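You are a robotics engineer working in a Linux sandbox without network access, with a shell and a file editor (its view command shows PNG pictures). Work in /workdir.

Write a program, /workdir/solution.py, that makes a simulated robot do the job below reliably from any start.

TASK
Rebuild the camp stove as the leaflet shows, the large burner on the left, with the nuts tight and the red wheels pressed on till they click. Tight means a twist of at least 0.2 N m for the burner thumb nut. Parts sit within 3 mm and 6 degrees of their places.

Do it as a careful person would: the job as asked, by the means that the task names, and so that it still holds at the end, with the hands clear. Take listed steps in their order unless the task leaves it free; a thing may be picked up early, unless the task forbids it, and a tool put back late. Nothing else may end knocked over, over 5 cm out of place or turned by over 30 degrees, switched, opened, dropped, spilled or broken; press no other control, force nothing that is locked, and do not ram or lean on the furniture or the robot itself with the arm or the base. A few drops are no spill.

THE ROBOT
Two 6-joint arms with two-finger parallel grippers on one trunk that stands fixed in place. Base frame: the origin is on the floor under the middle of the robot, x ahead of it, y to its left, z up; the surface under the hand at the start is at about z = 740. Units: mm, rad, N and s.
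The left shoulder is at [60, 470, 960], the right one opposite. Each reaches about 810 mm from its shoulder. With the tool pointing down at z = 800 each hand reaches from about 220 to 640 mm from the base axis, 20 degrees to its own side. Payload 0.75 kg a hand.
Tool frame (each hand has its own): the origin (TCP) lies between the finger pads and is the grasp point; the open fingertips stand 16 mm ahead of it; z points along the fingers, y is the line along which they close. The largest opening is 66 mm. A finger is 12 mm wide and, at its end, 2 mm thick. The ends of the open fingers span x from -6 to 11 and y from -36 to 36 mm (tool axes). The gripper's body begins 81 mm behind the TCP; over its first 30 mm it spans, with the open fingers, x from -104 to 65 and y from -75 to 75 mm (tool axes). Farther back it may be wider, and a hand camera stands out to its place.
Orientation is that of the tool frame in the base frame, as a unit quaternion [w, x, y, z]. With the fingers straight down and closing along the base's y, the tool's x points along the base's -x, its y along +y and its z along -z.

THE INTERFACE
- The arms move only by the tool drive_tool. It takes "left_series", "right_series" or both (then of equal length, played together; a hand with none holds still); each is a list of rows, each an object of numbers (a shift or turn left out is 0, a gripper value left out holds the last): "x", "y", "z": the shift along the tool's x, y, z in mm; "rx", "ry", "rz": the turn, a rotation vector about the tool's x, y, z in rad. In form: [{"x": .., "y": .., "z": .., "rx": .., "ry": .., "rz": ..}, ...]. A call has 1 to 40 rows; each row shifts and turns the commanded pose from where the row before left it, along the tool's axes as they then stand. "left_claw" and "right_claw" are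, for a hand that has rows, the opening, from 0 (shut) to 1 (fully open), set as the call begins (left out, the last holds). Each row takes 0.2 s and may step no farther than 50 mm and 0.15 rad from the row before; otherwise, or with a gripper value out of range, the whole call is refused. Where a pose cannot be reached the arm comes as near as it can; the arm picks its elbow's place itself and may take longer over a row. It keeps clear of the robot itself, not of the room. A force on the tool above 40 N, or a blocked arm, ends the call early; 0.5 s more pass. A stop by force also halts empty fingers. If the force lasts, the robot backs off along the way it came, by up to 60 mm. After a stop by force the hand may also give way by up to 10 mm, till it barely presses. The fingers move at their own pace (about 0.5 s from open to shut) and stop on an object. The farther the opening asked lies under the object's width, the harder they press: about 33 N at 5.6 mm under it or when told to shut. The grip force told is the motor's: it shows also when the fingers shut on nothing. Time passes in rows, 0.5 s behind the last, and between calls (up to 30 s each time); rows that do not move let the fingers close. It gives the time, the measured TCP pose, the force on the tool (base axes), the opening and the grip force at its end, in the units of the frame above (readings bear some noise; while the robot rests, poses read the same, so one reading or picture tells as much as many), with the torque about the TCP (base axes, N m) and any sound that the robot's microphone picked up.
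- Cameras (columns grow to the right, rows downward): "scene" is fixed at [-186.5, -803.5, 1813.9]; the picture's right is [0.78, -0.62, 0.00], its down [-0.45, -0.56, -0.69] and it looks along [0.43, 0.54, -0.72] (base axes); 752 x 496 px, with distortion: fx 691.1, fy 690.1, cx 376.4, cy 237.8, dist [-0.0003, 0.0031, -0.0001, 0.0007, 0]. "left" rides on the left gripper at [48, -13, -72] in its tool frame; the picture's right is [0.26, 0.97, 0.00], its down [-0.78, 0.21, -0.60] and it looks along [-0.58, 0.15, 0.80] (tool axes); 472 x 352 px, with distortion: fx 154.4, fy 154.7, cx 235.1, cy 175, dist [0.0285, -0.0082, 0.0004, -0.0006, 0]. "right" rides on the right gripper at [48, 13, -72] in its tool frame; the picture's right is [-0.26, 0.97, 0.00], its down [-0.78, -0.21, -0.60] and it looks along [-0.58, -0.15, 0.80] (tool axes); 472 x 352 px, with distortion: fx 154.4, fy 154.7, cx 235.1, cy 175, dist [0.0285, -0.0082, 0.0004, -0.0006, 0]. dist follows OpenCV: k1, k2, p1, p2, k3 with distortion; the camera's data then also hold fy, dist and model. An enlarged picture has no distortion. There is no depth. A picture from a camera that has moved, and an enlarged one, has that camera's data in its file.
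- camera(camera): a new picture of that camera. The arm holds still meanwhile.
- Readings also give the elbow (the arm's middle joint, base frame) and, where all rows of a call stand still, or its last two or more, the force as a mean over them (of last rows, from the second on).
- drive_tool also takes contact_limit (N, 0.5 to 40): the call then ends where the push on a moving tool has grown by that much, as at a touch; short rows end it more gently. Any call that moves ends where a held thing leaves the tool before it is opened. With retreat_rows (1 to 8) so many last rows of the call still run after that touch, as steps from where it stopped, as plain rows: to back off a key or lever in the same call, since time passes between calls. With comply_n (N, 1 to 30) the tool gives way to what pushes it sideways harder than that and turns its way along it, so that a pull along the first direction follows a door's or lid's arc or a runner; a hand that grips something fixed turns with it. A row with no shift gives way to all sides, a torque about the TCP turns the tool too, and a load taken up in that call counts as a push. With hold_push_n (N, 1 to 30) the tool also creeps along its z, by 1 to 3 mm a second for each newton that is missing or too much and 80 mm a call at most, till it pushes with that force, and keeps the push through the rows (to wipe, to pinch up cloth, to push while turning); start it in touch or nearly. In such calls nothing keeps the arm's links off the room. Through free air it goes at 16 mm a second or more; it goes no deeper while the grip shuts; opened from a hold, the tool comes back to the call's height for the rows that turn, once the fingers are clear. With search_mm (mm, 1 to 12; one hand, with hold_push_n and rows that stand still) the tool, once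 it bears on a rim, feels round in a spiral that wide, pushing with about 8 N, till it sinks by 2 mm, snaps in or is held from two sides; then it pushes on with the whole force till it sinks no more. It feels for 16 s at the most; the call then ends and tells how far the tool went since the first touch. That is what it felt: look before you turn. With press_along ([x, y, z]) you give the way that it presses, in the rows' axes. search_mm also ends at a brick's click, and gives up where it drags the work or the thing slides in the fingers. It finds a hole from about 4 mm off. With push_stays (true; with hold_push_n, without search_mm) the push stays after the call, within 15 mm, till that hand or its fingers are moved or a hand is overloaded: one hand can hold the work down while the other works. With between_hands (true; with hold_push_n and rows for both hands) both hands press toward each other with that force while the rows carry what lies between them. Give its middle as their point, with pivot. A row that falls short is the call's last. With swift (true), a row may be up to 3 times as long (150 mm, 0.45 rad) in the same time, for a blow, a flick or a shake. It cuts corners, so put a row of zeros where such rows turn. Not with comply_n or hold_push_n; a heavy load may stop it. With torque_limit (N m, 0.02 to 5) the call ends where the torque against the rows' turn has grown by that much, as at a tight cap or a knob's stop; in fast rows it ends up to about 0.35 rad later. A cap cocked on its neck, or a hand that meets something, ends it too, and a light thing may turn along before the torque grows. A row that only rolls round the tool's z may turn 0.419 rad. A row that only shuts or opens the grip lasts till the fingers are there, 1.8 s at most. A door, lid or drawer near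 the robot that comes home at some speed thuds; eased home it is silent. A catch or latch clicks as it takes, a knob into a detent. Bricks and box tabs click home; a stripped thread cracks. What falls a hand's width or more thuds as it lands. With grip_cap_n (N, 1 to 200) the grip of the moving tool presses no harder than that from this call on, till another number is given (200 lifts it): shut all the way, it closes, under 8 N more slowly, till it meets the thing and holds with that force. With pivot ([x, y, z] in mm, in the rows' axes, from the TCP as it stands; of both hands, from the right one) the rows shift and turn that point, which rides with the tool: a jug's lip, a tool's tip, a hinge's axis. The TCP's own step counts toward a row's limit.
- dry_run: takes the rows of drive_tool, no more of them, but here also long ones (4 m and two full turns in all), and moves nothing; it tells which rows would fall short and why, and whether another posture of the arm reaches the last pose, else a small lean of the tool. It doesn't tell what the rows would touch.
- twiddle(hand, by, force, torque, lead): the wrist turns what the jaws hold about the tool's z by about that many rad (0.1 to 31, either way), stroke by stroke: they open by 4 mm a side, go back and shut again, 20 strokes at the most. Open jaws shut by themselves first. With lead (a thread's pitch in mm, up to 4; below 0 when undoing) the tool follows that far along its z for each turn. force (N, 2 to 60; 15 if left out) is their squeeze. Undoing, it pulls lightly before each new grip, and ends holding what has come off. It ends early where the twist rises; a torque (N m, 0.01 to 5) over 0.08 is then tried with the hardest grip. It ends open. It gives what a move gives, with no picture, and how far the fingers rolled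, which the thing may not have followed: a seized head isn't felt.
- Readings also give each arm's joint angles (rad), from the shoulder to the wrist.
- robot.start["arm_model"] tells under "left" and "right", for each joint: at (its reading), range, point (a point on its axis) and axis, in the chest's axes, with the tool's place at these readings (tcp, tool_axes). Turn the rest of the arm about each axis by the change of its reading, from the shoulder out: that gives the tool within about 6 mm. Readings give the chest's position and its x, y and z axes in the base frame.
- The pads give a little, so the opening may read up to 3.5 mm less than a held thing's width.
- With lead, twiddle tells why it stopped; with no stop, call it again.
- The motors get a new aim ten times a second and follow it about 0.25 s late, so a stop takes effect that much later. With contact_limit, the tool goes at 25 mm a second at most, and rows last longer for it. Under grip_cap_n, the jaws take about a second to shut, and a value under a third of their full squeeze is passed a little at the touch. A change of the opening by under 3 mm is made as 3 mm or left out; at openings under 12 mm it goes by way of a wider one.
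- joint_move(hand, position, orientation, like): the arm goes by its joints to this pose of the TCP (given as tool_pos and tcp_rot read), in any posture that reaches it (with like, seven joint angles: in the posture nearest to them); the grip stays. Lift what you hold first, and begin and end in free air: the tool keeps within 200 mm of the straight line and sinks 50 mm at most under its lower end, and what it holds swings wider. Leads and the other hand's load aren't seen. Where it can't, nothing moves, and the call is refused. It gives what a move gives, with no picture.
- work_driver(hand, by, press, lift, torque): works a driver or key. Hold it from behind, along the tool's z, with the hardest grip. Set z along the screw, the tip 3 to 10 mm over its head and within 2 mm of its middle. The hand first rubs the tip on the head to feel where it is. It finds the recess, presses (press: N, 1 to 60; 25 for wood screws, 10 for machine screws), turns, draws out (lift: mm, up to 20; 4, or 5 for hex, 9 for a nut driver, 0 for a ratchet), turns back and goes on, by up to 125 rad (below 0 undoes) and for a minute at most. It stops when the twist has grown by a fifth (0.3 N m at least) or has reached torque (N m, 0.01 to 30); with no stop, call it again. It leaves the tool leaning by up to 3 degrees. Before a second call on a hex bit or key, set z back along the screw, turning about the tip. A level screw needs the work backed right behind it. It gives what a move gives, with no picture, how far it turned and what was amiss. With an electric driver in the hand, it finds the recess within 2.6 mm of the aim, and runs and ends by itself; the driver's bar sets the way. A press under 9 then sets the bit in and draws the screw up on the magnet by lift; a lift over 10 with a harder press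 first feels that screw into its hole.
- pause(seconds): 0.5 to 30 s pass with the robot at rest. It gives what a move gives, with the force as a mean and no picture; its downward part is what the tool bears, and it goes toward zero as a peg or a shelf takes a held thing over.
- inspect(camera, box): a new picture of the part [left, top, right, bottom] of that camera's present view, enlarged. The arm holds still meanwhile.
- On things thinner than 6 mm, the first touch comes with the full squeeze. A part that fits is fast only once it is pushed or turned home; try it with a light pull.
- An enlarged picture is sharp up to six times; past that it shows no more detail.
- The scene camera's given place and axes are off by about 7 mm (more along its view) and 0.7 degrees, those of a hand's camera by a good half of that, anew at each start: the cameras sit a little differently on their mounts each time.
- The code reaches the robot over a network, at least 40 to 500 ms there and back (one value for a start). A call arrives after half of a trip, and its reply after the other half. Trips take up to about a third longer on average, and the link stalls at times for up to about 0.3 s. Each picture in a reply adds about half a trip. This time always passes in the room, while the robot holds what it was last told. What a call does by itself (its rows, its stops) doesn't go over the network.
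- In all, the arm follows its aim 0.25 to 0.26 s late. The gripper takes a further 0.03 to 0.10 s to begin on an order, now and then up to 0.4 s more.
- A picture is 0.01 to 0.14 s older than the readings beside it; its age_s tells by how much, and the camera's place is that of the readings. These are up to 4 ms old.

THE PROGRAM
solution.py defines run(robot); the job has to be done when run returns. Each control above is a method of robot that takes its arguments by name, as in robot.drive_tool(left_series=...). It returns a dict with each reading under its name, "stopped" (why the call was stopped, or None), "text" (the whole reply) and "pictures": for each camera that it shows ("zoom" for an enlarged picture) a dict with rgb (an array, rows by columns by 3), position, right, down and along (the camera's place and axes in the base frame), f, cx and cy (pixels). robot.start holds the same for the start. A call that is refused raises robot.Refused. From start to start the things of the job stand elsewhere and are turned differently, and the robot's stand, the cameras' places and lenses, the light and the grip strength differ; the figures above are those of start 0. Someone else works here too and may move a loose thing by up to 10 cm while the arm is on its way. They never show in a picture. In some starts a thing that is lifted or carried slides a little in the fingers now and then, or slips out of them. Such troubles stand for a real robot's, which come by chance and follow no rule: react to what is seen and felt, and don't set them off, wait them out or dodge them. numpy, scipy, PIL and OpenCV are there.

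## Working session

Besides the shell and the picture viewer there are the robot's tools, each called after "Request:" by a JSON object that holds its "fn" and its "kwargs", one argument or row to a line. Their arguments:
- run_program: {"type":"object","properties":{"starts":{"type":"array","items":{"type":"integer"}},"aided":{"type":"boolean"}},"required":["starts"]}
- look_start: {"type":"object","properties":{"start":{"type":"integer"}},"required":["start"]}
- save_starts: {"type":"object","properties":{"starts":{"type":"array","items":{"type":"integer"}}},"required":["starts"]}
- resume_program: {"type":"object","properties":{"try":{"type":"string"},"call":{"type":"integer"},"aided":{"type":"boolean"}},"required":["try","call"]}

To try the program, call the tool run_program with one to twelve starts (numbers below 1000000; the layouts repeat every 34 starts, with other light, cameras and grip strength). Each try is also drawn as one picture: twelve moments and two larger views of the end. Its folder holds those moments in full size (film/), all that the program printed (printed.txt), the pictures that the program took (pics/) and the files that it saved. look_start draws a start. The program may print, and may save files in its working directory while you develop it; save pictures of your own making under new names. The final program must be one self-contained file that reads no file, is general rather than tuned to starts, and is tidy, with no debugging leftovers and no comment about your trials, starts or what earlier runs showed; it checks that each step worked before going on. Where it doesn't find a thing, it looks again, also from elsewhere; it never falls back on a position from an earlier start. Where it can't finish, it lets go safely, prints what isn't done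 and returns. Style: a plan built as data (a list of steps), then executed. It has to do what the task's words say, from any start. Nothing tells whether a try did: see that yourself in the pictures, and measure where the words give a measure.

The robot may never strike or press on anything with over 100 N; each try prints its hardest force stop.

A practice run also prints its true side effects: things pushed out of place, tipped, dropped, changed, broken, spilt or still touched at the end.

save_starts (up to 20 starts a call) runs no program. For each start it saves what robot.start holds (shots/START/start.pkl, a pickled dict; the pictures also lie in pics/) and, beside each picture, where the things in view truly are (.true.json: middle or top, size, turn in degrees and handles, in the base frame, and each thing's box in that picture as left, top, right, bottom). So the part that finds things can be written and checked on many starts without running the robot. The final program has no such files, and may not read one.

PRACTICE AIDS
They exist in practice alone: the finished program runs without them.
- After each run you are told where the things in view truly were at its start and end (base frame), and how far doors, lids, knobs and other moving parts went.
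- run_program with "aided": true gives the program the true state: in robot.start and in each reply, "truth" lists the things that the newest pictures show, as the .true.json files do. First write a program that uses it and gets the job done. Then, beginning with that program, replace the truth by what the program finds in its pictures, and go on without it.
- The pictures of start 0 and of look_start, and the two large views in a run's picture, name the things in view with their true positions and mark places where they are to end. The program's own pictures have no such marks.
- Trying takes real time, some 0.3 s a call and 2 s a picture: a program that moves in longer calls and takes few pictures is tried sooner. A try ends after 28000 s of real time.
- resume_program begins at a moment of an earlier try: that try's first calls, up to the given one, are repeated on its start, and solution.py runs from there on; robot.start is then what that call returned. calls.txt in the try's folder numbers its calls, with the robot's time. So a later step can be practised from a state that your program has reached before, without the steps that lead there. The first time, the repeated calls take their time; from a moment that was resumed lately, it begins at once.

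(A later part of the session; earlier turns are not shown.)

```bash
cd /workdir && sed -n 200,520p runs/033_start39/say.txt | cut -c1-170; grep -h "fingers left\|fingers right" runs/0{28,29,33}_start*/say.txt | grep -v TROUBLE | awk '{$1="";$2="";print}' | tr -d '[]' | awk '{print $2,$3,$4,$5,$6}' | sort -k5 -n | column -c 200
```

```text
[320 610s]   gripped 39.50 42 [ 0.96  1.29 -0.79]
[324 620s]   in hand 0.71 0.71 0.71 186 [-0.86 -0.05 -1.15  0.1  -0.54  0.  ] 39.50
[325 620s]   local stove 0.84 318 [-0.43  0.96  0.47  0.18 -0.18  0.02]
[330 629s]   down [0.66 0.78 1.17] [2.3 1.4 3. ]
[331 629s]   in hand 0.70 0.70 0.70 188 [-0.09 -0.03 -0.16  0.01  0.42  0.  ] 39.50
[331 629s]   arrived [-1.08 -0.54  0.51]
[335 634s]   local stove 0.82 394 [-0.43  1.    0.9  -0.08 -0.11  0.02]
[335 634s]   on seat small plain ring 0.78 [ 0.42 -0.81 -0.27 -0.79  0.27  0.  ]
[335 634s] checkpoint 7
[335 634s] STEP fit the large ribbed ring as layer 4
[335 634s]    way cost 5.57 60
[335 634s] fetch large ribbed ring right Grasp 0.70 [479.52  20.04 791.5 ] direct
[337 641s]   close look large ribbed ring 0.70 [480.03  21.07 792.76] [0.51 1.03 1.26] 0.07
[340 646s]   down [-0.98 -0.13 -0.95] [0.9 2.3 1.9]
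[341 648s]   gripped 53.20 54 [-0.66 -0.45 -1.24]
[345 654s]   in hand 0.75 0.75 0.75 152 [ 1.93  0.14 -0.6   0.24  0.04  0.  ] 53.20
[346 654s]   local stove 0.73 232 [ 0.26 -0.2   0.22  0.1   0.06 -0.04]
[348 659s]   down [0.54 0.64 1.3 ] [1.7 1.1 2.4]
[349 661s]   down [0.57 0.9  0.52] [-3.3 -4.4  4.4]
[350 661s]   in hand 0.72 0.73 0.72 152 [ 0.03 -0.02 -0.   -0.04  0.01 -0.  ] 53.20
[350 661s]   arrived [-0.83 -0.76  0.01]
[354 666s]   local stove 0.73 223 [ 0.16 -0.15  0.47  0.11  0.02 -0.12]
[354 666s]   on seat large ribbed ring 0.53 [ 0.68 -0.54  0.23 -0.04  0.07 -0.  ]
[354 666s] checkpoint 8
[354 666s] STEP fit the small ribbed ring as layer 4
[354 666s]    way cost 4.38 60
[354 666s] fetch small ribbed ring right Grasp 0.15 [ 453.6  -310.27  750.85] direct
[356 672s]   close look small ribbed ring 0.64 [ 453.01 -310.21  752.61] [-0.59  0.06  1.76] 0.22
[358 675s]   close look small ribbed ring 0.66 [ 452.98 -310.25  752.97] [-0.03 -0.04  0.36] 0.15
[361 681s]   down [ 0.1  -0.37 -0.3 ] [0.8 0.5 3.2]
[362 682s]   gripped 40.30 40 [ 0.41 -0.44 -0.5 ]
[366 690s]   in hand 0.66 0.66 0.66 186 [ 0.03  0.09 -1.04 -0.11  0.08  0.  ] 40.30
[367 690s]   local stove 0.82 357 [-0.27  0.23  0.42  0.1   0.12 -0.12]
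[370 697s]   down [0.86 0.5  2.42] [1.9 2.7 3.3]
[371 699s]   down [0.61 0.96 1.55] [-8.4 -5.8  1.4]
[372 700s]   down [2.09 1.56 0.48] [-5.3 -3.7  3. ]
[373 700s]   in hand 0.59 0.59 0.59 186 [ 0.15 -0.06 -0.24 -0.14  0.26  0.  ] 40.30
[373 700s]   arrived [ 0.56  0.18 -0.26]
[377 705s]   local stove 0.82 483 [-0.38 -0.03  0.83  0.    0.11 -0.1 ]
[377 705s]   on seat small ribbed ring 0.55 [-0.38  0.65  0.13 -1.03 -0.    0.  ]
[377 705s] checkpoint 9
[377 705s] STEP fit the large plate as layer 5
[377 705s]    way cost 4.43 60
[377 705s] fetch large plate left Grasp 0.42 [342.39  21.82 743.97] direct
[380 718s]   close look large plate 0.78 [343.18  21.7  744.  ] [ 0.78 -0.12  0.03] 0.32
[384 726s]   down [ 0.53 -1.44  2.88] [-3.   5.7  7. ]
[385 727s]   down [ 1.13 -3.4   2.97] [-7.6 13.3  8.8]
[386 729s]   down [ 1.91 -5.43  3.05] [-8.6 14.4 12.5]
[388 732s]   gripped 55.50 58 [ 2.12 -6.19  3.19]
[392 738s]   in hand 0.66 0.66 0.66 186 [-3.63  0.3   3.03 -0.06  0.17 -0.  ] 55.50
[393 738s]   local stove 0.78 214 [-0.05 -0.01  0.47  0.03 -0.08 -0.06]
[398 748s]   down [-0.64 -1.41  9.97] [-3.6  4.8 14.6]
[399 750s]   down [ 0.83 -2.65  8.55] [-7.4  7.6 18.3]
[400 750s]   in hand 0.16 0.29 0.52 131 [-3.21  0.12  4.32  0.34 24.75 -0.06] 55.50
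[400 750s] TROUBLE the large plate has tipped in the fingers
[405 756s]   in hand 0.52 0.55 0.52 129 [-0.    0.14  0.08 -0.03  0.61 -0.  ] 55.50
[409 765s]   down [ 0.31 -0.56  1.46] [ 1.9 -4.1  5.2]
[414 774s]   refound stove 0.79 1183 [ 0.22  0.07 -0.05 -0.    0.04 -0.04]
[414 774s]    way cost 5.55 60
[414 774s] fetch large plate right Grasp 0.70 [480.31  19.44 791.5 ] direct
[417 788s]   close look large plate 0.70 [482.95  20.04 791.87] [2.63 0.59 0.37] 0.34
[420 793s]   down [ 0.37 -0.27  0.72] [1.3 1.2 2.7]
[421 795s]   gripped 55.10 58 [ 0.37 -0.37  0.43]
[425 801s]   in hand 0.51 0.52 0.51 135 [ 0.57 -0.13 -0.39  0.09 -0.49 -0.  ] 55.10
[426 801s]   local stove 0.74 191 [-0.25 -0.04  0.39  0.05 -0.   -0.08]
[429 808s]   down [-0.05 -0.12 -0.1 ] [2.1 1.2 3.4]
[430 808s]   in hand 0.51 0.51 0.51 134 [-0.2   0.11  0.05 -0.06  0.13 -0.  ] 55.10
[430 808s]   arrived [-0.27 -0.17 -0.55]
[434 813s]   local stove 0.83 134 [-0.23 -0.42  0.56  0.04 -0.03 -0.16]
[434 813s]   on seat large plate 0.65 [-0.04 -0.03 -0.55  0.23  0.18 -0.  ]
[434 813s] checkpoint 10
[434 813s] STEP fit the small plate as layer 5
[434 813s]    way cost 1.88 60
[434 813s] fetch small plate right Grasp 0.30 [ 310.66 -253.12  745.31] direct
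[436 821s]   close look small plate 0.71 [ 311.14 -253.03  743.46] [ 0.48  0.1  -1.85] 0.54
[438 829s]   close look small plate 0.71 [ 311.66 -252.98  743.54] [0.52 0.05 0.08] 0.89
[441 835s]   down [-0.6   0.16 -0.43] [-4.1 -4.3  6.4]
[442 836s]   gripped 42.60 44 [-0.21  0.45 -0.33]
[446 844s]   in hand 0.64 0.66 0.64 155 [ 0.2  -0.21 -0.58 -0.01 -0.67 -0.  ] 42.60
[447 844s]   local stove 0.80 386 [-0.25 -0.08  0.5  -0.03  0.07 -0.04]
[451 852s]   down [ 0.33  0.76 -0.73] [2.9 4.3 7. ]
[452 852s]   in hand 0.58 0.58 0.58 156 [ 0.01  0.01 -0.01 -0.08 -0.4  -0.  ] 42.60
[452 852s]   arrived [ 0.34  0.78 -1.24]
[456 857s]   local stove 0.83 409 [-0.7  -0.03  0.59  0.04  0.01 -0.01]
[456 857s]   on seat small plate 0.68 [-0.32 -0.24 -0.48 -0.03 -0.07  0.  ]
[456 857s] checkpoint 11
[456 857s] STEP screw the thumb nut tight on the large burner
[456 857s]    way cost 5.84 8.10
[456 857s]    way cost 4.67 4.12
[456 857s] fetch thumb nut left Grasp 0.42 [544.81 482.23 743.76] direct
[459 872s]   close look thumb nut 0.69 [542.98 483.03 747.95] [-1.82  0.8   4.19] 0.79
[463 879s]   down [-0.94  0.17  0.37] [ 2.9 -0.5  3.8]
[464 881s]   gripped 23.90 25 [-0.68  0.63 -0.09]
[468 889s]   in hand 0.79 0.79 0.79 130 [-3.97  0.18  1.6   0.16 -0.24 -0.  ] 23.60
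[469 889s]   local stove 0.79 289 [-0.08  0.    0.53  0.04 -0.06 -0.  ]
[471 893s]   down [-0.27 -0.63  2.9 ] [ 5.4 -4.4  9.4]
[472 895s]   down [-0.12 -2.22  3.72] [-8.4  8.3  4.4]
[473 897s]   down [ 1.63 -3.85  3.55] [ 4.3 -2.5 10.8]
[474 897s]   in hand 0.55 0.83 0.83 124 [-1.77 -0.04  0.92  0.04  9.83 -0.  ] 23.60
[474 897s]   arrived [ 0.32 -2.63  9.93]
[478 902s]   local stove 0.79 191 [-0.01  0.23  0.28  0.08 -0.09 -0.06]
[478 902s]   on seat thumb nut 0.29 [ 0.9   0.15  4.69  3.12 -3.02 -0.26]
[478 902s] tighten left 0.62 35
[480 906s]   local stove 0.82 134 [-1.18  0.98  1.21  0.02 -0.16 -0.12]
[480 906s]   on seat thumb nut 0.19 [-0.17 -0.91  3.73  0.07  1.    0.01]
[480 906s] TROUBLE the thumb nut is not on its stud
[487 918s]   refound stove 0.82 1086 [ 0.04 -0.12  0.04 -0.02  0.03 -0.01]
[489 923s]   local stove 0.82 406 [-0.04  0.35  0.24  0.1  -0.12 -0.02]
[489 923s]   on seat thumb nut 0.33 [ 0.25  0.    5.19  1.24 -1.14 -0.05]
[489 923s] tighten left 0.70 36
[491 927s]   local stove 0.85 106 [-1.5   0.59  1.56  0.06 -0.24 -0.15]
[491 927s]   on seat thumb nut 0.16 [-0.66 -0.93  1.87 -1.26 -0.19 -0.  ]
[491 927s] TROUBLE the thumb nut is not on its stud
[498 939s]   refound stove 0.82 1089 [-0.    0.03 -0.04 -0.03  0.03  0.01]
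[500 943s]   local stove 0.82 409 [-0.28  0.39  0.23  0.15 -0.14 -0.03]
[500 943s]   on seat thumb nut 0.35 [ 1.06 -0.19  4.77  1.03 -3.42 -0.62]
[500 943s] tighten left 0.62 31
[502 947s]   local stove 0.86 122 [-1.22  0.5   0.89  0.   -0.11 -0.01]
[502 947s]   on seat thumb nut 0.18 [ 1.08 -1.25  1.52  3.12 -2.15  0.04]
[502 947s] TROUBLE the thumb nut is not on its stud
[509 959s]   refound stove 0.83 1093 [ 0.06 -0.02  0.11 -0.01  0.    0.01]
[511 963s]   local stove 0.81 412 [-0.31  0.47  0.08  0.17 -0.14 -0.01]
[511 963s]   on seat thumb nut 0.36 [-0.29  1.18  5.08  2.63 -0.28 -0.13]
[511 963s] tighten left 0.70 31
[513 968s]   local stove 0.90 101 [-1.19  0.84  0.93 -0.05 -0.13 -0.01]
[513 968s]   on seat thumb nut 0.18 [-0.77 -0.65  7.18  2.95  1.94 -0.02]
[513 968s] TROUBLE the thumb nut is not on its stud
[520 979s]   refound stove 0.82 1087 [-0.13 -0.12 -0.09 -0.07  0.06 -0.01]
[522 983s]   local stove 0.81 407 [-0.06  0.33  0.2   0.13 -0.13 -0.01]
[522 983s]   on seat thumb nut 0.34 [-0.46 -0.22  6.41  3.34 -0.83  0.02]
[522 983s] tighten left 0.62 26
[524 988s]   local stove 0.87 129 [-0.86  0.91  0.53  0.08 -0.05  0.03]
[524 988s]   on seat thumb nut 0.26 [ 1.88  1.08 -5.21 -0.41  1.02 -0.  ]
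[524 988s] TROUBLE the thumb nut is not on its stud
[531 998s]   refound stove 0.82 1074 [-0.09  0.45 -0.05 -0.03  0.05  0.02]
[533 1002s]   local stove 0.81 411 [-0.24  0.19  0.4   0.17 -0.15 -0.05]
[533 1002s]   on seat thumb nut 0.33 [ 1.02  0.23  4.22  1.13 -1.44 -0.29]
[533 1002s] tighten left 0.62 26
[535 1007s]   local stove 0.85 126 [-0.91  0.22  1.05 -0.16 -0.18 -0.1 ]
[535 1007s]   on seat thumb nut 0.21 [-0.14 -0.47  5.79 -1.6  -2.25  0.11]
[535 1007s] TROUBLE the thumb nut is not on its stud
[542 1018s]   refound stove 0.82 1087 [-0.04 -0.32  0.06 -0.02  0.05 -0.01]
[544 1022s]   local stove 0.82 408 [-0.2   0.45  0.11  0.11 -0.1  -0.01]
[544 1022s]   on seat thumb nut 0.34 [ 0.39 -0.14  5.3   2.22 -2.2  -0.02]
[544 1022s] tighten left 0.70 23
[546 1026s]   local stove 0.84 107 [-0.24  0.79  0.59  0.07 -0.02  0.06]
[546 1026s]   on seat thumb nut 0.30 [ 2.42 -0.72  7.16  3.46  0.51 -0.01]
[546 1026s]   local stove 0.84 107 [-0.24  0.79  0.59  0.07 -0.02  0.06]
[549 1032s]   down [ 0.64 -0.26 -0.6 ] [ 1.5 -2.4  3.5]
[550 1034s]    grip 23.20 [ 0.24  0.06 -1.41] 0.01
[552 1038s]    stroke 22 47.69 [ 1.02 -0.87  0.6 ] []
[556 1046s]    grip 25.50 [-1.04 -0.85 -0.77] 0.01
[558 1050s]    stroke 22 46.37 [ 1.03 -0.38  1.7 ] []
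[562 1058s]    grip 23.20 [-1.3   0.11 -2.13] -0.01
[564 1062s]    stroke 22 45.05 [ 2.16 -1.02  2.04] []
[568 1070s]    grip 23.60 [-0.34 -0.97 -0.4 ] 0.02
[570 1074s]    stroke 22 43.73 [ 1.35 -0.46  0.79] []
[573 1079s]   local stove 0.85 147 [-0.8   0.93  1.14  0.23 -0.04 -0.08]
[573 1079s]   on seat thumb nut 0.25 [ 0.52 -0.69  3.28  0.4   1.41 -0.01]
[573 1079s] TROUBLE the thumb nut is not on its stud
[580 1090s]   refound stove 0.82 1101 [0.15 0.17 0.05 0.02 0.03 0.01]
[582 1094s]   local stove 0.81 414 [-0.05  0.3   0.12  0.2  -0.14 -0.03]
[582 1094s]   on seat thumb nut 0.33 [ 2.47 -1.57  3.09  0.87 -0.07 -0.03]
[584 1098s]   local stove 0.81 335 [-0.91  0.23  0.25 -0.01 -0.11 -0.02]
[584 1098s]   on seat thumb nut 0.17 [-0.35 -0.94  1.39  1.83 -1.38  0.04]
[586 1104s]   local stove 0.82 540 [ 0.52 -0.64  0.08  0.27  0.03 -0.05]
[586 1104s]   on seat thumb nut 0.36 [ 1.62  2.33  7.11  3.33 -4.1   0.35]
[588 1108s]   part thumb nut [618.89 173.15 749.69] 56.03 0.26
[590 1112s]   part thumb nut [618.89 173.15 749.69] 56.03 0.26
[617 1158s]   part pan support [654.55 437.15 777.21] 5.09 0.73
[617 1158s]   part pan support [ 681.91 -386.07  779.07] 5.96 0.71
[617 1158s]   part red wheel [414.48 481.78 746.92] 0.67 0.83
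[617 1158s]   part thumb nut [ 558.72 -400.17  754.6 ] 1.12 0.78
[617 1158s]   part red wheel [ 385.69 -468.27  750.81] 2.07 0.74
[653 1216s]   part pan support [ 682.21 -385.94  778.79] 5.83 0.69
[653 1216s]   part red wheel [414.48 481.77 746.88] 0.51 0.82
[653 1216s]   part pan support [654.12 437.27 777.25] 5.07 0.68
[653 1216s]   part thumb nut [ 558.79 -400.22  754.62] 1.22 0.75
[653 1216s]   part red wheel [ 386.04 -468.82  749.73] 1.45 0.72
[659 1240s]   caught 0.32 [  9.02   0.61   4.42 -18.21 -48.53  21.75]
[659 1240s]    way cost 5.85 60
[659 1240s] fetch thumb nut right Grasp 0.70 [ 558.79 -400.22  754.62] direct
[662 1253s]   close look thumb nut 0.57 [ 559.8  -400.12  753.8 ] [ 1.01  0.1  -0.83] 0.61
[665 1258s]   down [ 0.81  0.91 -0.1 ] [-5.5 -1.7  3.5]
[666 1260s]   gripped 23.60 25 [3.02 1.22 0.65]
[670 1268s]   in hand 0.74 0.75 0.74 120 [ 0.55 -0.14  0.09  0.22 -0.47  0.  ] 23.60
[671 1268s]   local stove 0.69 168 [-0.11 -0.48  0.46  0.08  0.02 -0.14]
[676 1277s]   down [ 2.15  3.22 13.46] [ 3.   4.3 12.8]
[677 1277s]   in hand 0.74 0.74 0.74 120 [ 0.39 -0.09 -0.18  0.07  3.81 -0.  ] 23.60
[677 1277s]   arrived [ 2.48  3.44 18.79]
[680 1282s]   in hand 0.77 0.78 0.77 120 [ 0.28 -0.08 -0.09 -0.02  0.83 -0.  ] 23.60
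[681 1282s]   local stove 0.67 147 [-0.15 -0.16  0.12  0.1   0.13 -0.  ]
[686 1290s]   down [ 3.53 -0.26 12.41] [-2.7 -6.1 11.2]
[687 1290s]   in hand 0.77 0.77 0.77 118 [-0.28 -0.05  0.04 -0.1   4.18 -0.  ] 23.60
[687 1290s]   arrived [ 3.37 -0.5  17.94]
[690 1295s]   in hand 0.77 0.63 0.77 118 [ 0.22 -0.05 -0.05 -0.06  0.18 -0.  ] 23.60
[691 1295s]   local stove 0.76 145 [ 0.15 -0.02  0.17  0.13  0.13 -0.03]
[696 1304s]   down [0.76 0.8  5.42] [ -8. -10.   7.]
[697 1305s]   down [3.29 3.72 5.28] [-8.3 -9.8  8.7]
[698 1305s]   in hand 0.75 0.75 0.75 118 [-0.26  0.02  0.04 -0.1   1.12 -0.  ] 23.60
[698 1305s]   arrived [ 3.1   3.54 10.82]
[699 1307s] TROUBLE the thumb nut does not go on
[704 1312s]   in hand 0.73 0.70 0.73 118 [-0.05 -0.03 -0.   -0.06  0.05 -0.  ] 23.60
[708 1322s]   down [2.78 0.94 3.76] [-8.6 -6.1  5.5]
[709 1324s]   down [5.06 2.65 1.87] [-7.7 -5.1  6. ]
[715 1340s]   refound stove 0.83 1086 [ 0.12 -0.22  0.27 -0.05  0.04 -0.  ]
[717 1344s]   local stove 0.82 395 [-0.31  0.38  0.12  0.1  -0.12 -0.03]
[717 1344s]   on seat thumb nut 0.24 [ 2.62  0.58  8.26 -1.57  1.84  0.02]
[719 1348s]   local stove 0.80 320 [-1.1   0.39  0.56  0.02 -0.08 -0.07]
[719 1348s]   on seat thumb nut 0.14 [-0.67 -0.05  0.73  1.59  0.24 -0.02]
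[721 1354s]   local stove 0.84 560 [ 0.53 -0.39  0.07  0.27  0.03 -0.03]
[721 1354s]   on seat thumb nut 0.23 [ 0.35  2.3   4.9  -3.36  0.13 -0.07]
[752 1407s]   part pan support [ 681.77 -385.96  779.41] 5.97 0.72
[752 1407s]   part pan support [654.54 437.18 777.54] 5.17 0.70
[752 1407s]   part red wheel [414.53 481.87 747.17] 0.38 0.82
[752 1407s]   part red wheel [ 386.1  -468.5   749.73] 1.55 0.75
[752 1407s]   part thumb nut [514.82  20.91 794.  ] 1.47 0.70
[788 1464s]   part pan support [ 681.86 -385.84  779.22] 5.87 0.70
[788 1464s]   part red wheel [414.32 481.93 746.97] 0.40 0.80
[788 1464s]   part pan support [653.55 437.18 778.05] 5.13 0.66
[788 1464s]   part red wheel [ 386.3  -468.62  749.36] 1.46 0.74
[788 1464s]   part thumb nut [514.9   20.97 794.44] 1.58 0.73
[794 1488s]   caught 0.19 [ 0.85  3.21  5.25 -0.02 14.52 -1.33]
[794 1488s]    way cost 7.73 60
[794 1488s] fetch thumb nut right Grasp 0.70 [514.9   20.97 794.44] direct
[797 1501s]   close look thumb nut 0.65 [514.57  20.63 794.49] [-0.33 -0.34  0.05] 0.30
[800 1506s]   down [-1.12 -0.6  -0.85] [1.8 2.2 3.1]
[801 1508s]   gripped 23.60 25 [-1.77 -0.85 -2.01]
[805 1514s]   in hand 0.67 0.67 0.67 113 [-0.25  0.02 -0.48  0.08 -0.31  0.  ] 23.60
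[806 1514s]   local stove 0.72 196 [-0.33  0.2   0.32  0.04  0.14 -0.03]
[811 1523s]   down [1.01 1.42 5.99] [2.8 3.4 7.4]
[812 1525s]   down [3.08 3.64 5.8 ] [-6.1 -7.   4.4]
[813 1525s]   in hand 0.69 0.70 0.69 114 [ 0.48 -0.02 -0.18 -0.03  0.58  0.  ] 23.60
[813 1525s]   arrived [ 3.36  4.04 11.13]
[816 1529s]   in hand 0.70 0.70 0.70 112 [-0.51  0.06  0.16 -0.01  0.09  0.  ] 23.60
[817 1529s]   local stove 0.76 185 [-0.13 -0.04  0.49  0.08  0.13 -0.12]
[820 1534s]   down [2.   1.13 5.76] [1.2 0.4 6.7]
[821 1536s]   down [3.95 2.83 5.57] [-13.1 -11.3   4.5]
[822 1536s]   in hand 0.70 0.70 0.70 114 [ 0.17 -0.09 -0.07 -0.11  0.75  0.  ] 23.60
[822 1536s]   arrived [ 4.12  2.93 11.  ]
[825 1540s]   in hand 0.69 0.69 0.69 114 [ 0.28 -0.08 -0.09 -0.06 -0.01 -0.  ] 23.60
[826 1540s]   local stove 0.72 178 [-0.1  -0.07  0.35  0.06  0.13 -0.09]
[831 1549s]   down [2.12 1.92 5.6 ] [ 6.1  6.3 10. ]
[832 1551s]   down [5.08 3.47 5.59] [-12.7 -11.6   5.8]
[833 1551s]   in hand 0.69 0.69 0.69 113 [-0.52  0.08  0.14 -0.1   1.07  0.  ] 23.60
[833 1551s]   arrived [ 4.73  3.08 11.21]
[834 1553s] TROUBLE the thumb nut does not go on
[839 1558s]   in hand 0.75 0.75 0.75 112 [-0.32  0.02  0.06 -0.07  0.16  0.  ] 23.60
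[843 1568s]   down [0.82 0.79 1.55] [3.5 0.6 4.9]bash: column: command not found
```

```bash
cd /workdir && cat src/i_job.py
```

```text
# ---------------------------------------------------------------- picking and placing

class Handler(Scout):
    """Picks parts up, carries them and puts them down."""

    HOVER, TIPPED, TOUCH, SQUASH = 55.0, 0.2, 9.0, 5.5

    def __init__(self, robot):
        super().__init__(robot)
        self.last_seen = self.last_goal = None

    def hover(self, arm, goal, height=HOVER, **options):
        """Take a hand to a height above the goal, and make sure that it got there."""
        self.last_goal = goal
        self.travel(arm, shifted(goal, height * UP), **options)
        astray = step_between(arm.pose, shifted(goal, height * UP))
        if length(astray[:3]) > 25 or length(astray[3:]) > 0.15:
            raise Trouble(f"the {arm.side} arm does not get there")

    @staticmethod
    def levelled(part):
        """The part's pose, laid flat where it can only be lying flat."""
        tilt = angle_between(UP, part.pose[:3, 2])
        if tilt < 0.02 + 1.6 / part.kind.radius and not part.kind.extras or tilt < 0.025:
            return upright(part.middle - part.kind.height / 2 * UP, yaw_of(part.pose) if part.kind.extras else 0.0)
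        return part.pose if part.kind.extras else unspun(part.pose)

    def look_closely(self, arm, part):
        """Correct the pose of a loose part from where the hand now is."""
        others = [other for other in self.bench.loose if other is not part and not other.kind.extras]
        view = arm.look(place(part.pose, part.kind.hull(12)))
        found = examine([view.without(others)], part, 6)
        say('  close look', part.kind.name, found.score, found.middle, found.middle - part.middle, np.degrees(angle_between(UP, found.pose[:3, 2])))  #dev
        self.last_seen = part.middle
        if found.score < (0.4 if part.middle[2] < STOVE_TOP + 15 else 0.3):
            self.bench.loose.remove(part)
            raise Trouble(f"the {part.kind.name} is not where it was")
        part.pose = self.levelled(found)

    def descend(self, arm, goal, point, slack=1.3):
        """Come straight down from hovering to within slack (mm) of the goal."""
        arm.go(shifted(goal, 42 * UP), shifted(goal, 30 * UP), pace=15, rest=0)
        arm.settle(goal, point, 20, 14, 1.5)
        arm.sink(goal, point, slack, 5, self.TOUCH)

    def ascend(self, arm, **options):
        arm.go(shifted(arm.pose, 12 * UP), pace=6, rest=0)
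        arm.rise(self.HOVER - 12, **options)

    def holds(self, arm, kind):
        return kind.grip - self.SQUASH < arm.opening < kind.grip + 2.5

    def pick(self, arm, part, grasp):
        kind = part.kind
        self.hover(arm, grasp.tool(part.pose), opening=grasp.opening)
        for _ in range(3):
            self.look_closely(arm, part)
            grasp = self.bench.best_grasp(arm, kind, part.pose, grasp.lean, self.bench.judge(part))
            if grasp is None:
                raise Trouble(f"the {kind.name} needs another grasp")
            goal = grasp.tool(part.pose)
            away = step_between(arm.pose, shifted(goal, self.HOVER * UP))
            if length(away[:3]) < 15 and length(away[3:]) < 0.35:
                break
            self.hover(arm, goal)
        self.descend(arm, goal, grasp.pinch)
        if arm.miss(goal, grasp.pinch)[2] > 4:
            raise Trouble(f"the fingers did not get down to the {kind.name}")
        if arm.force[2] > self.TOUCH:
            arm.relax()
        arm.grip(0)
        say('  gripped', arm.opening, kind.grip, arm.miss(goal, grasp.pinch))  #dev
        if not self.holds(arm, kind):
            raise Trouble(f"the fingers missed the {kind.name}")
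        held = inverse(arm.pose) @ part.pose @ upright((0, 0, 0), grasp.heading)
        held[1, 3] = 0.0
        arm.load, arm.grasp = Part(kind, held), grasp
        self.bench.loose.remove(part)
        self.ascend(arm, rest=0)

    @staticmethod
    def find_in_hand(arm):
        """Correct the pose of the part in the fingers, which may have slid or swung. Tells whether it was seen."""
        load, spread = arm.load, [5, .4, 4, .005, .15, .02]
        view = arm.look(place(arm.pose @ load.pose, load.kind.hull(10)))
        sight, was, pivot = [(view, load.kind.shape)], view.tool @ load.pose, view.tool @ frame(None, arm.grasp.pinch)
        _KEEP.setdefault('hand', []).append((view.call, load.kind.name, load.pose.copy(), arm.grasp.pinch))  #dev
        still = fit(sight, was, [1.5, .4, 1, .005, .02, .01], 1.5)
        slid = best_fit([fit(sight, nudged(was, [x, 0, z, 0, 0, 0]), spread, 2.5, was)
                         for x, z in ((0, 0), (-5, 0), (5, 0), (0, -4))])
        found = slid if slid.score > 1.15 * still.score else still
        if found is slid or found.score < 0.45:
            groups = [[nudged(pivot, [x, 0, z, 0, angle, 0]) @ inverse(pivot) @ was
                       for x in (-6, -3, 0, 3, 6) for z in (-3, 0, 3)] for angle in np.arange(-16, 17) * 0.04]
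            guesses = likeliest(view, load.kind.shape, groups, 2, 8)
            swung = best_fit([fit(sight, guess, spread, 2.5) for guess in guesses])
            found = swung if swung.score > max(1.25 * still.score, 1.1 * found.score) else found
        say('  in hand', still.score, slid.score, found.score, found.count, step_between(was, found.pose) * [1, 1, 1, 57, 57, 57], arm.opening)  #dev
        if found.score > 0.25:
            load.pose = inverse(view.tool) @ found.pose
        return found.score > 0.25

    def check_hold(self, arm):
        if not self.holds(arm, arm.load.kind) or not self.find_in_hand(arm):
            raise Trouble(f"the {arm.load.kind.name} has slipped")
        if self.tipped(arm) > self.TIPPED:
            raise Trouble(f"the {arm.load.kind.name} has tipped in the fingers")

    @staticmethod
    def tipped(arm):
        """How far the held part has swung from the way it was grasped."""
        return angle_between(arm.load.pose[:3, 2], arm.grasp.rotation[2])

    def tool_for(self, arm, grasp, goal):
        """The tool's pose that brings the held part to the goal, as near to the grasp's as can be.

        A part that hangs askew only touches down with its rim.
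        """
        rotation, held, tipped = grasp.tool(goal)[:3, :3], arm.load.pose, self.tipped(arm)
        if tipped > self.TIPPED:
            return frame(rotation, goal[:3, 3] + arm.load.kind.radius * np.sin(tipped) * UP - rotation @ held[:3, 3])
        if arm.load.kind.extras:
            return goal @ upright((0, 0, 0), grasp.heading) @ inverse(held)
        rotation = shortest_turn(rotation @ held[:3, 2], goal[:3, 2]) @ rotation
        return frame(rotation, goal[:3, 3] - rotation @ held[:3, 3])

    def carry(self, arm, goal, height):
        """Bring the held part to a height above the goal. Gives the grasp that it will have there."""
        grasp = self.bench.best_grasp(arm, arm.load.kind, goal, arm.grasp.lean, self.bench.judge())
        if grasp is None:
            raise Trouble(f"no room to put the {arm.load.kind.name} down")
        self.hover(arm, self.tool_for(arm, grasp, goal), height)
        return grasp

    def let_go(self, arm):
        kind, self.last_seen = arm.load.kind, place(arm.pose, arm.load.middle)
        arm.load = None
        arm.grip(min(kind.grip + 10, Arm.FULL_OPENING))
        self.ascend(arm)

    def set_down(self, arm, rest):
        """Put the held part down on a free spot."""
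        kind = arm.load.kind
        goal, point = self.tool_for(arm, self.carry(arm, rest, self.HOVER), rest), arm.load.pose[:3, 3]
        self.descend(arm, shifted(goal, -1.0 * UP), point, 3)
        self.bench.loose.append(Part(kind, shifted(rest, arm.miss(goal, point) * [1, 1, 0])))
        self.let_go(arm)

    def put_aside(self, arm):
        """Put the held part down on the nearest spot that has room for it and for the hand."""
        cost, here = self.bench.judge(), place(arm.pose, arm.load.middle)
        for rest in sorted(self.bench.resting_places(arm.load), key=lambda rest: length(rest[:3, 3] - here)):
            grasp = self.bench.best_grasp(arm, arm.load.kind, rest, arm.grasp.lean, cost)
            if grasp and grasp.cost < 4:
                return self.set_down(arm, rest)
        raise Trouble(f"no free spot for the {arm.load.kind.name}")

    def drag(self, arm, part, poke, rest):
        """Draw a part along the table with the fingertips."""
        self.hover(arm, poke.tool(upright(part.pose[:3, 3])), opening=0)
        self.look_closely(arm, part)
        self.descend(arm, shifted(poke.tool(upright(part.pose[:3, 3])), -4 * UP), poke.pinch)
        goal = shifted(poke.tool(rest), -7 * UP)
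        arm.go(shifted(arm.pose, -3 * UP), goal, pace=6, free=False)
        say('  dragged', arm.miss(goal, poke.pinch), arm.force)  #dev
        part.pose = shifted(rest, arm.miss(goal, poke.pinch) * [1, 1, 0])
        self.ascend(arm)
        self.look_closely(arm, part)

    def fetch(self, kind, seat):
        """Get a part of this kind into a hand that can take it to a seat on the stove. Gives the arm."""
        bench = self.bench
        goal = bench.stove @ seat
        other = bench.stove @ shifted(seat, [-2 * seat[0, 3], 0, 0]) if kind.fits_both else None
        for _ in range(5):
            parts = [part for part in bench.loose if part.kind is kind]
            if not parts:
                raise Trouble(f"no {kind.name} is to be seen")
            part, arm, grasp, rest = bench.transfer(self.arms, parts, goal, other)
            say('fetch', kind.name, arm.side, type(grasp).__name__, grasp.lean, part.middle, 'direct' if rest is goal else rest[:3, 3])  #dev
            if isinstance(grasp, Poke):
                self.drag(arm, part, grasp, rest)
                continue
            self.pick(arm, part, grasp)
            if rest is goal:
                return arm
            self.set_down(arm, rest)
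        raise Trouble(f"the {kind.name} does not come within reach")


# ---------------------------------------------------------------- the steps of the job

class Job(Handler):
    """Carries out the steps of the plan."""

    TRIES, SHORT = 9, 2.2
    THREAD, PITCH, BITE, NOTCH = 6.0, 1.0, 4.0, 0.06
    SNUG, TIGHT, AMPLE = 0.12, 0.2, 0.34

    def look_at_seat(self, arm, kind, seat):
        return arm.look(place(self.bench.stove @ seat, np.vstack([kind.hull(10), circle(62, -seat[2, 3])])))

    def seat_miss(self, view, kind, seat, proud=0.0):
        """How far a part lies from its seat (shift and turn, in the seat's axes); None if it isn't there."""
        goal = self.local_stove(view, Part(kind, seat)) @ seat
        spread = [3, 3, 3, .03, .03, .08] if kind.extras else [1, 1, 3, .03, .03, .03]
        fits = [fit([(view, kind.shape)], shifted(goal, z * UP), spread, blur)
                for z in np.arange(0, proud + 3.1, 3) for blur in (0.8, 2)]
        likely = lambda found: 1.2 if -2.5 < step_between(goal, found.pose)[2] < proud + 2.5 else 1.0
        found = rated([view], kind, max(fits, key=lambda found: found.score * found.count ** 0.3 * likely(found)))
        say('  on seat', kind.name, found.score, step_between(goal, found.pose) * [1, 1, 1, 57, 57, 57])  #dev
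        return step_between(goal, found.pose) if found.score > 0.27 else None

    def seated(self, view, kind, seat, proud):
        """Whether the view shows a part on its seat, or at most proud (mm) above it."""
        miss = self.seat_miss(view, kind, seat, proud)
        return miss is not None and length(miss[:2]) < 2.5 and -4 < miss[2] < proud + 3 and abs(miss[5]) < 0.08

    def lower_onto(self, arm, seat, entry, proud):
        """Line the held part up over its seat and lower it. Tells whether it got there.

        A hand that meets resistance drifts away from its shoulder, so a part for the post is aimed a little short:
        the post's cone then centres it instead of tipping it.
        """
        bench, kind = self.bench, arm.load.kind
        grasp = self.carry(arm, bench.stove @ seat, entry + 16)
        self.check_hold(arm)
        held = place(arm.pose @ arm.load.pose, kind.hull(10))
        view = arm.look(np.vstack([held, place(bench.stove @ seat, circle(62, -seat[2, 3]))]))
        target = self.local_stove(view.without([Part(kind, view.tool @ arm.load.pose)])) @ seat
        short = self.SHORT * kind.rides_post * unit((arm.shoulder - target[:3, 3]) * [1, 1, 0])
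        goal, point = self.tool_for(arm, grasp, shifted(target, short)), arm.load.pose[:3, 3]
        arm.settle(goal, point, entry + 9, entry + 3)
        if kind.extras:
            arm.settle(goal, point, 25, 17)
        arm.sink(shifted(goal, (proud - 0.5) * UP), point, 1.3, 10)
        self.check_hold(arm)
        miss = place(arm.pose, arm.load.pose[:3, 3]) - target[:3, 3]
        say('  arrived', miss)  #dev
        return length(miss[:2]) < 3.5 and miss[2] < proud + 4

    def stack(self, kind, seat, entry, proud=0.0):
        """Slide a part down over what stands entry (mm) above its seat, until it rests proud (mm) of the seat."""
        bench = self.bench
        if bench.fitted_at(seat):
            return
        arm = self.fetch(kind, seat)
        for _ in range(3):
            if self.lower_onto(arm, seat, entry, proud):
                break
            arm.rise(max(place(bench.stove @ seat, (entry + 16) * UP)[2] - place(arm.pose, arm.load.pose[:3, 3])[2], 5))
        else:
            raise Trouble(f"the {kind.name} does not go on")
        self.let_go(arm)
        if not self.seated(self.look_at_seat(arm, kind, seat), kind, seat, proud):
            raise Trouble(f"the {kind.name} is not on its seat")
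        bench.fitted.append(Part(kind, seat))

    def check(self, kind, seat, entry):
        """Make sure that a part still sits on its seat, and put it back if it doesn't."""
        bench = self.bench
        if bench.fitted_at(seat) and not self.seen_seated(kind, seat, 0.0):
            bench.fitted.remove(bench.fitted_at(seat))
            raise Trouble(f"the {kind.name} has left its seat")
        self.stack(kind, seat, entry)

    def seen_seated(self, kind, seat, proud):
        """Whether a part is seen on its seat from any side."""
        return any(self.seated(view, kind, seat, proud) for view in self.views_of((self.bench.stove @ seat)[:3, 3], 70))

    def find_nut(self, arm, nut):
        """The nut's seat as the hand sees it and its height above it, which bounds the turn that is left."""
        view = self.look_at_seat(arm, nut.kind, nut.pose)
        miss = self.seat_miss(view, nut.kind, nut.pose, self.THREAD)
        if miss is None or length(miss[:2]) > 3:
            self.bench.fitted.remove(nut)
            raise Trouble(f"the {nut.kind.name} is not on its stud")
        height, rate = miss[2], 2 * np.pi / self.PITCH
        least = rate * (height - 1.2) + self.BITE if height > 1.2 else -np.inf
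        nut.turn_left = float(np.clip(nut.turn_left, least, rate * max(height, 0.5) + self.BITE))
        return self.local_stove(view) @ shifted(nut.pose, [*(0.5 * miss[:2]), 0]), height

    def is_tight(self, nut, twists):
        """Whether the nut is down and has resisted with the full twist, or long since let the fingers slip."""
        peaks = np.array([max(twists[max(k - 8, 0):k + 1]) for k in range(len(twists))])
        resisted = (peaks > self.TIGHT).sum() * self.NOTCH > 3.2 or sum(twist > self.AMPLE for twist in twists) > 3
        return nut.turn_left < (1 if resisted else -10)

    def stroke(self, arm, nut, way, grasp, twists):
        """Turn the nut along the way, notch by notch where it resists, and go back. Gives the angle turned."""
        arm.grip(0)
        say('   grip', arm.opening, arm.miss(way[0], grasp.pinch), arm.twist)  #dev
        if not self.holds(arm, nut.kind):
            raise Trouble(f"the fingers missed the {nut.kind.name}")
        done, first = 0, len(twists)
        while done < len(way) - 1 and not self.is_tight(nut, twists):
            nearly = nut.turn_left < 8
            notches = 14 if not nearly else 1 if max(twists[-9:]) > self.SNUG else 6
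            poses = way[done + 1:done + 1 + notches]
            arm.follow(poses[::-2][::-1], free=False, rest=0)
            done += len(poses)
            nut.turn_left -= len(poses) * self.NOTCH
            if nearly:
                twists.append(arm.twist / np.cos(grasp.lean))
            if length(arm.miss(way[done], grasp.pinch)[:2]) > 3.5:
                break
        say('   stroke', done, nut.turn_left, arm.miss(way[done], grasp.pinch), [round(100 * twist) for twist in twists[first:]])  #dev
        arm.grip(grasp.opening)
        arm.follow([shifted(pose, 5 * UP) for pose in way[:done + 1:2][::-1]], rest=0)
        return done * self.NOTCH

    def tighten(self, kind, seat, entry):
        """Run a nut down its stud stroke by stroke, and turn it on until it is tight."""
        self.stack(kind, seat, entry, self.THREAD)
        nut = self.bench.fitted_at(seat)
        arm, grasps = self.bench.sweep(self.arms, nut, self.NOTCH)
        say('tighten', arm.side, grasps[0].lean, len(grasps))  #dev
        self.hover(arm, grasps[0].tool(self.bench.stove @ seat), opening=grasps[0].opening)
        twists, turned, looked = [0.0], 0.0, -np.inf
        while not self.is_tight(nut, twists):
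            if turned > 75:
                raise Trouble(f"the {kind.name} does not come tight")
            if turned > looked + 4:
                (pose, height), looked = self.find_nut(arm, nut), turned
            way = [shifted(grasp.tool(pose), 0.6 * max(height - 1, 0) * UP) for grasp in grasps]
            if turned:
                arm.level(way[0], grasps[0].pinch, -2, 3)
            else:
                self.descend(arm, way[0], grasps[0].pinch)
            turned += self.stroke(arm, nut, way, grasps[0], twists)
        say('tight after', turned, nut.turn_left)  #dev
        self.ascend(arm)
        if self.find_nut(arm, nut)[1] > 2:
            raise Trouble(f"the {kind.name} binds before it is down")
        self.refind_stove()

    def heard_click(self):
        return any("snap" in sound for arm in self.arms for sound in arm.sounds)

    def press_on(self, kind, seat, entry):
        """Press a wheel down its spindle with the shut fingertips until it clicks."""
        bench = self.bench
        for arm in () if bench.fitted_at(seat) else self.arms:
            arm.sounds.clear()
        self.stack(kind, seat, entry, 1.0)
        cost = bench.judge(bench.fitted_at(seat))
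        options = [(poke, arm) for arm in self.arms for poke in bench.pokes(arm, kind, bench.stove @ seat, cost)]
        if not options:
            raise Trouble(f"no hand can press the {kind.name}")
        poke, arm = min(options, key=lambda option: option[0].cost)
        for pushes in (6, 7, 8):
            self.hover(arm, poke.tool(bench.stove @ seat), opening=0)
            goal = poke.tool(self.local_stove(self.look_at_seat(arm, kind, seat)) @ seat)
            self.descend(arm, shifted(goal, UP), poke.pinch)
            for push in range(pushes):
                arm.bear_down(4)
                say('  pressed', arm.miss(goal, poke.pinch), arm.force)  #dev
                if push >= 2 and self.heard_click():
                    break
            self.ascend(arm, opening=50)
            if not self.seated(self.look_at_seat(arm, kind, seat), kind, seat, 0.0):
                bench.fitted.remove(bench.fitted_at(seat))
                raise Trouble(f"the {kind.name} is not home")
            if self.heard_click():
                return
        print(f"the {kind.name} sits on its seat, but no click was heard")

    def free_hands(self):
        """Lift the hands clear of things and put down what they hold."""
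        reading = self.robot.pause(seconds=0.5)
        for arm in self.arms:
            arm.take(reading)
            if arm.load and arm.opening < arm.load.kind.grip - self.SQUASH:
                self.last_seen, arm.load = place(arm.pose, arm.load.middle), None
            if arm.pose[2, 3] < (980 if arm.load else 930):
                if not arm.load:
                    arm.grip(arm.opening + 10)
                arm.rise(75)
            arm.jump(arm.pose)
        for arm in self.arms:
            if arm.load:
                self.find_in_hand(arm)
                self.put_aside(arm)

    def recover(self, step):
        """After trouble: free the hands and make sure of where the stove and the parts are."""
        bench = self.bench
        self.free_hands()
        if step.action == "prepare":
            return
        self.refind_stove()
        kind, seat, entry = step.arguments
        if kind in bench.missing() and not bench.fitted_at(seat):
            if self.seen_seated(kind, seat, self.THREAD if step.action == "tighten" else 0.0):
                bench.fitted.append(Part(kind, seat))
        if bench.missing():
            self.search(bench.stove[:3, 3] if self.last_seen is None else self.last_seen * [1, 1, 0] + BOARD * UP)
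        if kind in bench.missing() and not bench.fitted_at(seat):
            self.find_caught(kind, seat, entry)

    def find_caught(self, kind, seat, entry):
        """Look for a part that has caught on its way down to the seat; it counts as loose."""
        goal = self.bench.stove @ seat
        views = list(self.views_of(goal[:3, 3], 70))
        found = max((examine(views, Part(kind, shifted(goal, z * UP)), 5) for z in np.arange(3, entry + 6, 6)),
                    key=lambda part: part.score)
        say('  caught', found.score, step_between(goal, found.pose) * [1, 1, 1, 57, 57, 57])  #dev
        if found.score > 0.35 and found.pose[2, 3] > goal[2, 3] - 3:
            self.bench.loose.append(found)

    def attempt(self, step):
        """Carry a step out, trying again after trouble. Tells whether it worked."""
        say('STEP', step.text)  #dev
        self.bench.shunned = []
        for attempt in range(self.TRIES):
            self.last_goal = None
            try:
                if attempt:
                    self.recover(step)
                getattr(self, step.action)(*step.arguments)
                return True
            except Trouble as trouble:
                say('TROUBLE', trouble)  #dev
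                print(f"{step.text}: {trouble}")
                if self.last_goal is not None:
                    self.bench.shunned.append(self.last_goal)
        return False

    def withdraw(self):
        """Take both hands away from the work, empty and open."""
        for _ in range(3):
            try:
                self.free_hands()
                for arm in self.arms:
                    self.park(arm)
                    arm.grip(Arm.FULL_OPENING)
                return
            except Trouble as trouble:
                print(f"withdrawing: {trouble}")
```

```bash
cd /workdir && grep -h "\] fingers " runs/0{28,29,33}_start*/say.txt | sed 's/.*fingers //' | tr -d '[]' | sort -k5 -n | paste - - - ; tail -50 runs/033_start39/printed.txt
```

```text
left 0.91  7.1  -2.88 -8.91	left 0.90  4.88  2.45 -7.84	left 0.93 -1.07  0.98 -6.49
right 0.92 -1.4  -0.11 -6.09	right 0.88  4.32  5.43 -5.96	left 0.88  2.47  3.34 -5.4 
left 0.95  3.52  2.04 -4.68	right 0.89  3.55  2.89 -4.61	left 0.92  1.5  -0.57 -4.54
left 0.91  3.7  -3.78 -3.55	left 0.94  2.79 -1.05 -3.53	left 0.94 -0.33 -1.15 -3.21
right 0.89  2.48 -0.33 -3.21	left 0.93  3.53 -1.03 -2.58	right 0.91  5.5   0.7  -2.33
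right 0.91 -1.04  1.24 -2.  	right 0.94  4.47 -1.63 -1.99	right 0.93  4.59 -0.86 -1.93
right 0.87  2.93  0.58 -1.78	right 0.89  0.64 -1.1  -1.71	right 0.92  1.72  1.69 -1.41
right 0.94 -0.79 -0.97 -1.08	left 0.93  0.45 -3.92 -1.07	left 0.93 -3.01  0.19 -0.8 
left 0.92 -0.59 -2.84 -0.73	right 0.93  2.27  4.62 -0.58	left 0.91  5.52 -0.28 -0.3 
left 0.92 -0.53 -0.81 -0.24	right 0.92  3.7   2.64 -0.15	left 0.94 -1.29 -2.35 -0.1 
left 0.92 -2.33 -1.26 -0.07	left 0.89  0.07 -4.34 -0.05	left 0.94 -4.31 -2.94  0.09
left 0.92 -1.99  1.23  0.19	right 0.90 1.24 1.64 0.28	right 0.91 0.9  1.16 0.31
right 0.92  1.49 -1.18  0.31	right 0.92 -2.64  3.65  0.35	right 0.92 -9.22  0.3   0.38
left 0.87 -1.52 -3.82  0.52	left 0.95 -1.12  1.69  0.93	right 0.94 -1.13 -1.73  0.95
left 0.94 -2.95  1.39  0.96	right 0.94 -0.29 -2.29  1.09	left 0.91 -5.26 -0.13  1.55
right 0.87 -8.05  0.36  1.65	right 0.93 -0.71 -2.49  1.74	right 0.88 1.41 2.45 1.85
right 0.89 -0.93  0.71  1.87	right 0.90 -2.14 -2.5   1.94	left 0.95  0.35 -3.3   1.99
right 0.91 -3.47 -2.75  2.16	left 0.92  1.53 -2.31  2.38	right 0.90 -2.3  -1.15  2.38
right 0.92 -3.6  -4.12  2.89	left 0.92 -1.94  1.07  3.03	left 0.93 -3.3   1.62  3.36
right 0.92 -4.82  4.72  4.05	right 0.89 -1.81  1.35  4.44	right 0.92  1.85 -2.27  4.7 
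right 0.91 -0.04  0.61  4.74	left 0.93 -7.5   0.99  5.11	left 0.86 -3.98 -3.27  5.44
left 0.87 -4.29 -1.27  6.61	left 0.91 -1.84  1.84  7.08	left 0.93 -1.62  3.48  7.56
right 0.90 -7.63  0.71  7.72	left 0.92 -2.52  0.78  8.21	right 0.92 -3.19  0.07  8.91
right 0.90 -5.44 -1.01  9.3 	left 0.94 -2.62  1.35 11.59	left 0.92 -2.18  1.55 11.69
fit the large dish as layer 1: the large dish has tipped in the fingers
fit the large dish as layer 1: the left arm stopped: stopped in row 4 (left hand): the held thing left the tool; the commanded pose is now the measured one
fit the large ribbed ring as layer 2: the large ribbed ring has tipped in the fingers
fit the large ribbed ring as layer 2: the left arm stopped: stopped in row 10 (left hand): the held thing left the tool; the commanded pose is now the measured one
fit the large plain ring as layer 3: the large plain ring has tipped in the fingers
fit the large plate as layer 5: the large plate has tipped in the fingers
screw the thumb nut tight on the large burner: the thumb nut is not on its stud
screw the thumb nut tight on the large burner: the thumb nut is not on its stud
screw the thumb nut tight on the large burner: the thumb nut is not on its stud
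screw the thumb nut tight on the large burner: the thumb nut is not on its stud
screw the thumb nut tight on the large burner: the thumb nut is not on its stud
screw the thumb nut tight on the large burner: the thumb nut is not on its stud
screw the thumb nut tight on the large burner: the thumb nut is not on its stud
screw the thumb nut tight on the large burner: the thumb nut does not go on
screw the thumb nut tight on the large burner: the thumb nut does not go on
not done: screw the thumb nut tight on the large burner
not done: screw the thumb nut tight on the small burner
not done: set a pan support round the large burner
not done: set a pan support round the small burner
not done: press a red wheel on for the large burner
not done: press a red wheel on for the small burner
not done: check the pan support of the large burner
not done: check the pan support of the small burner
```

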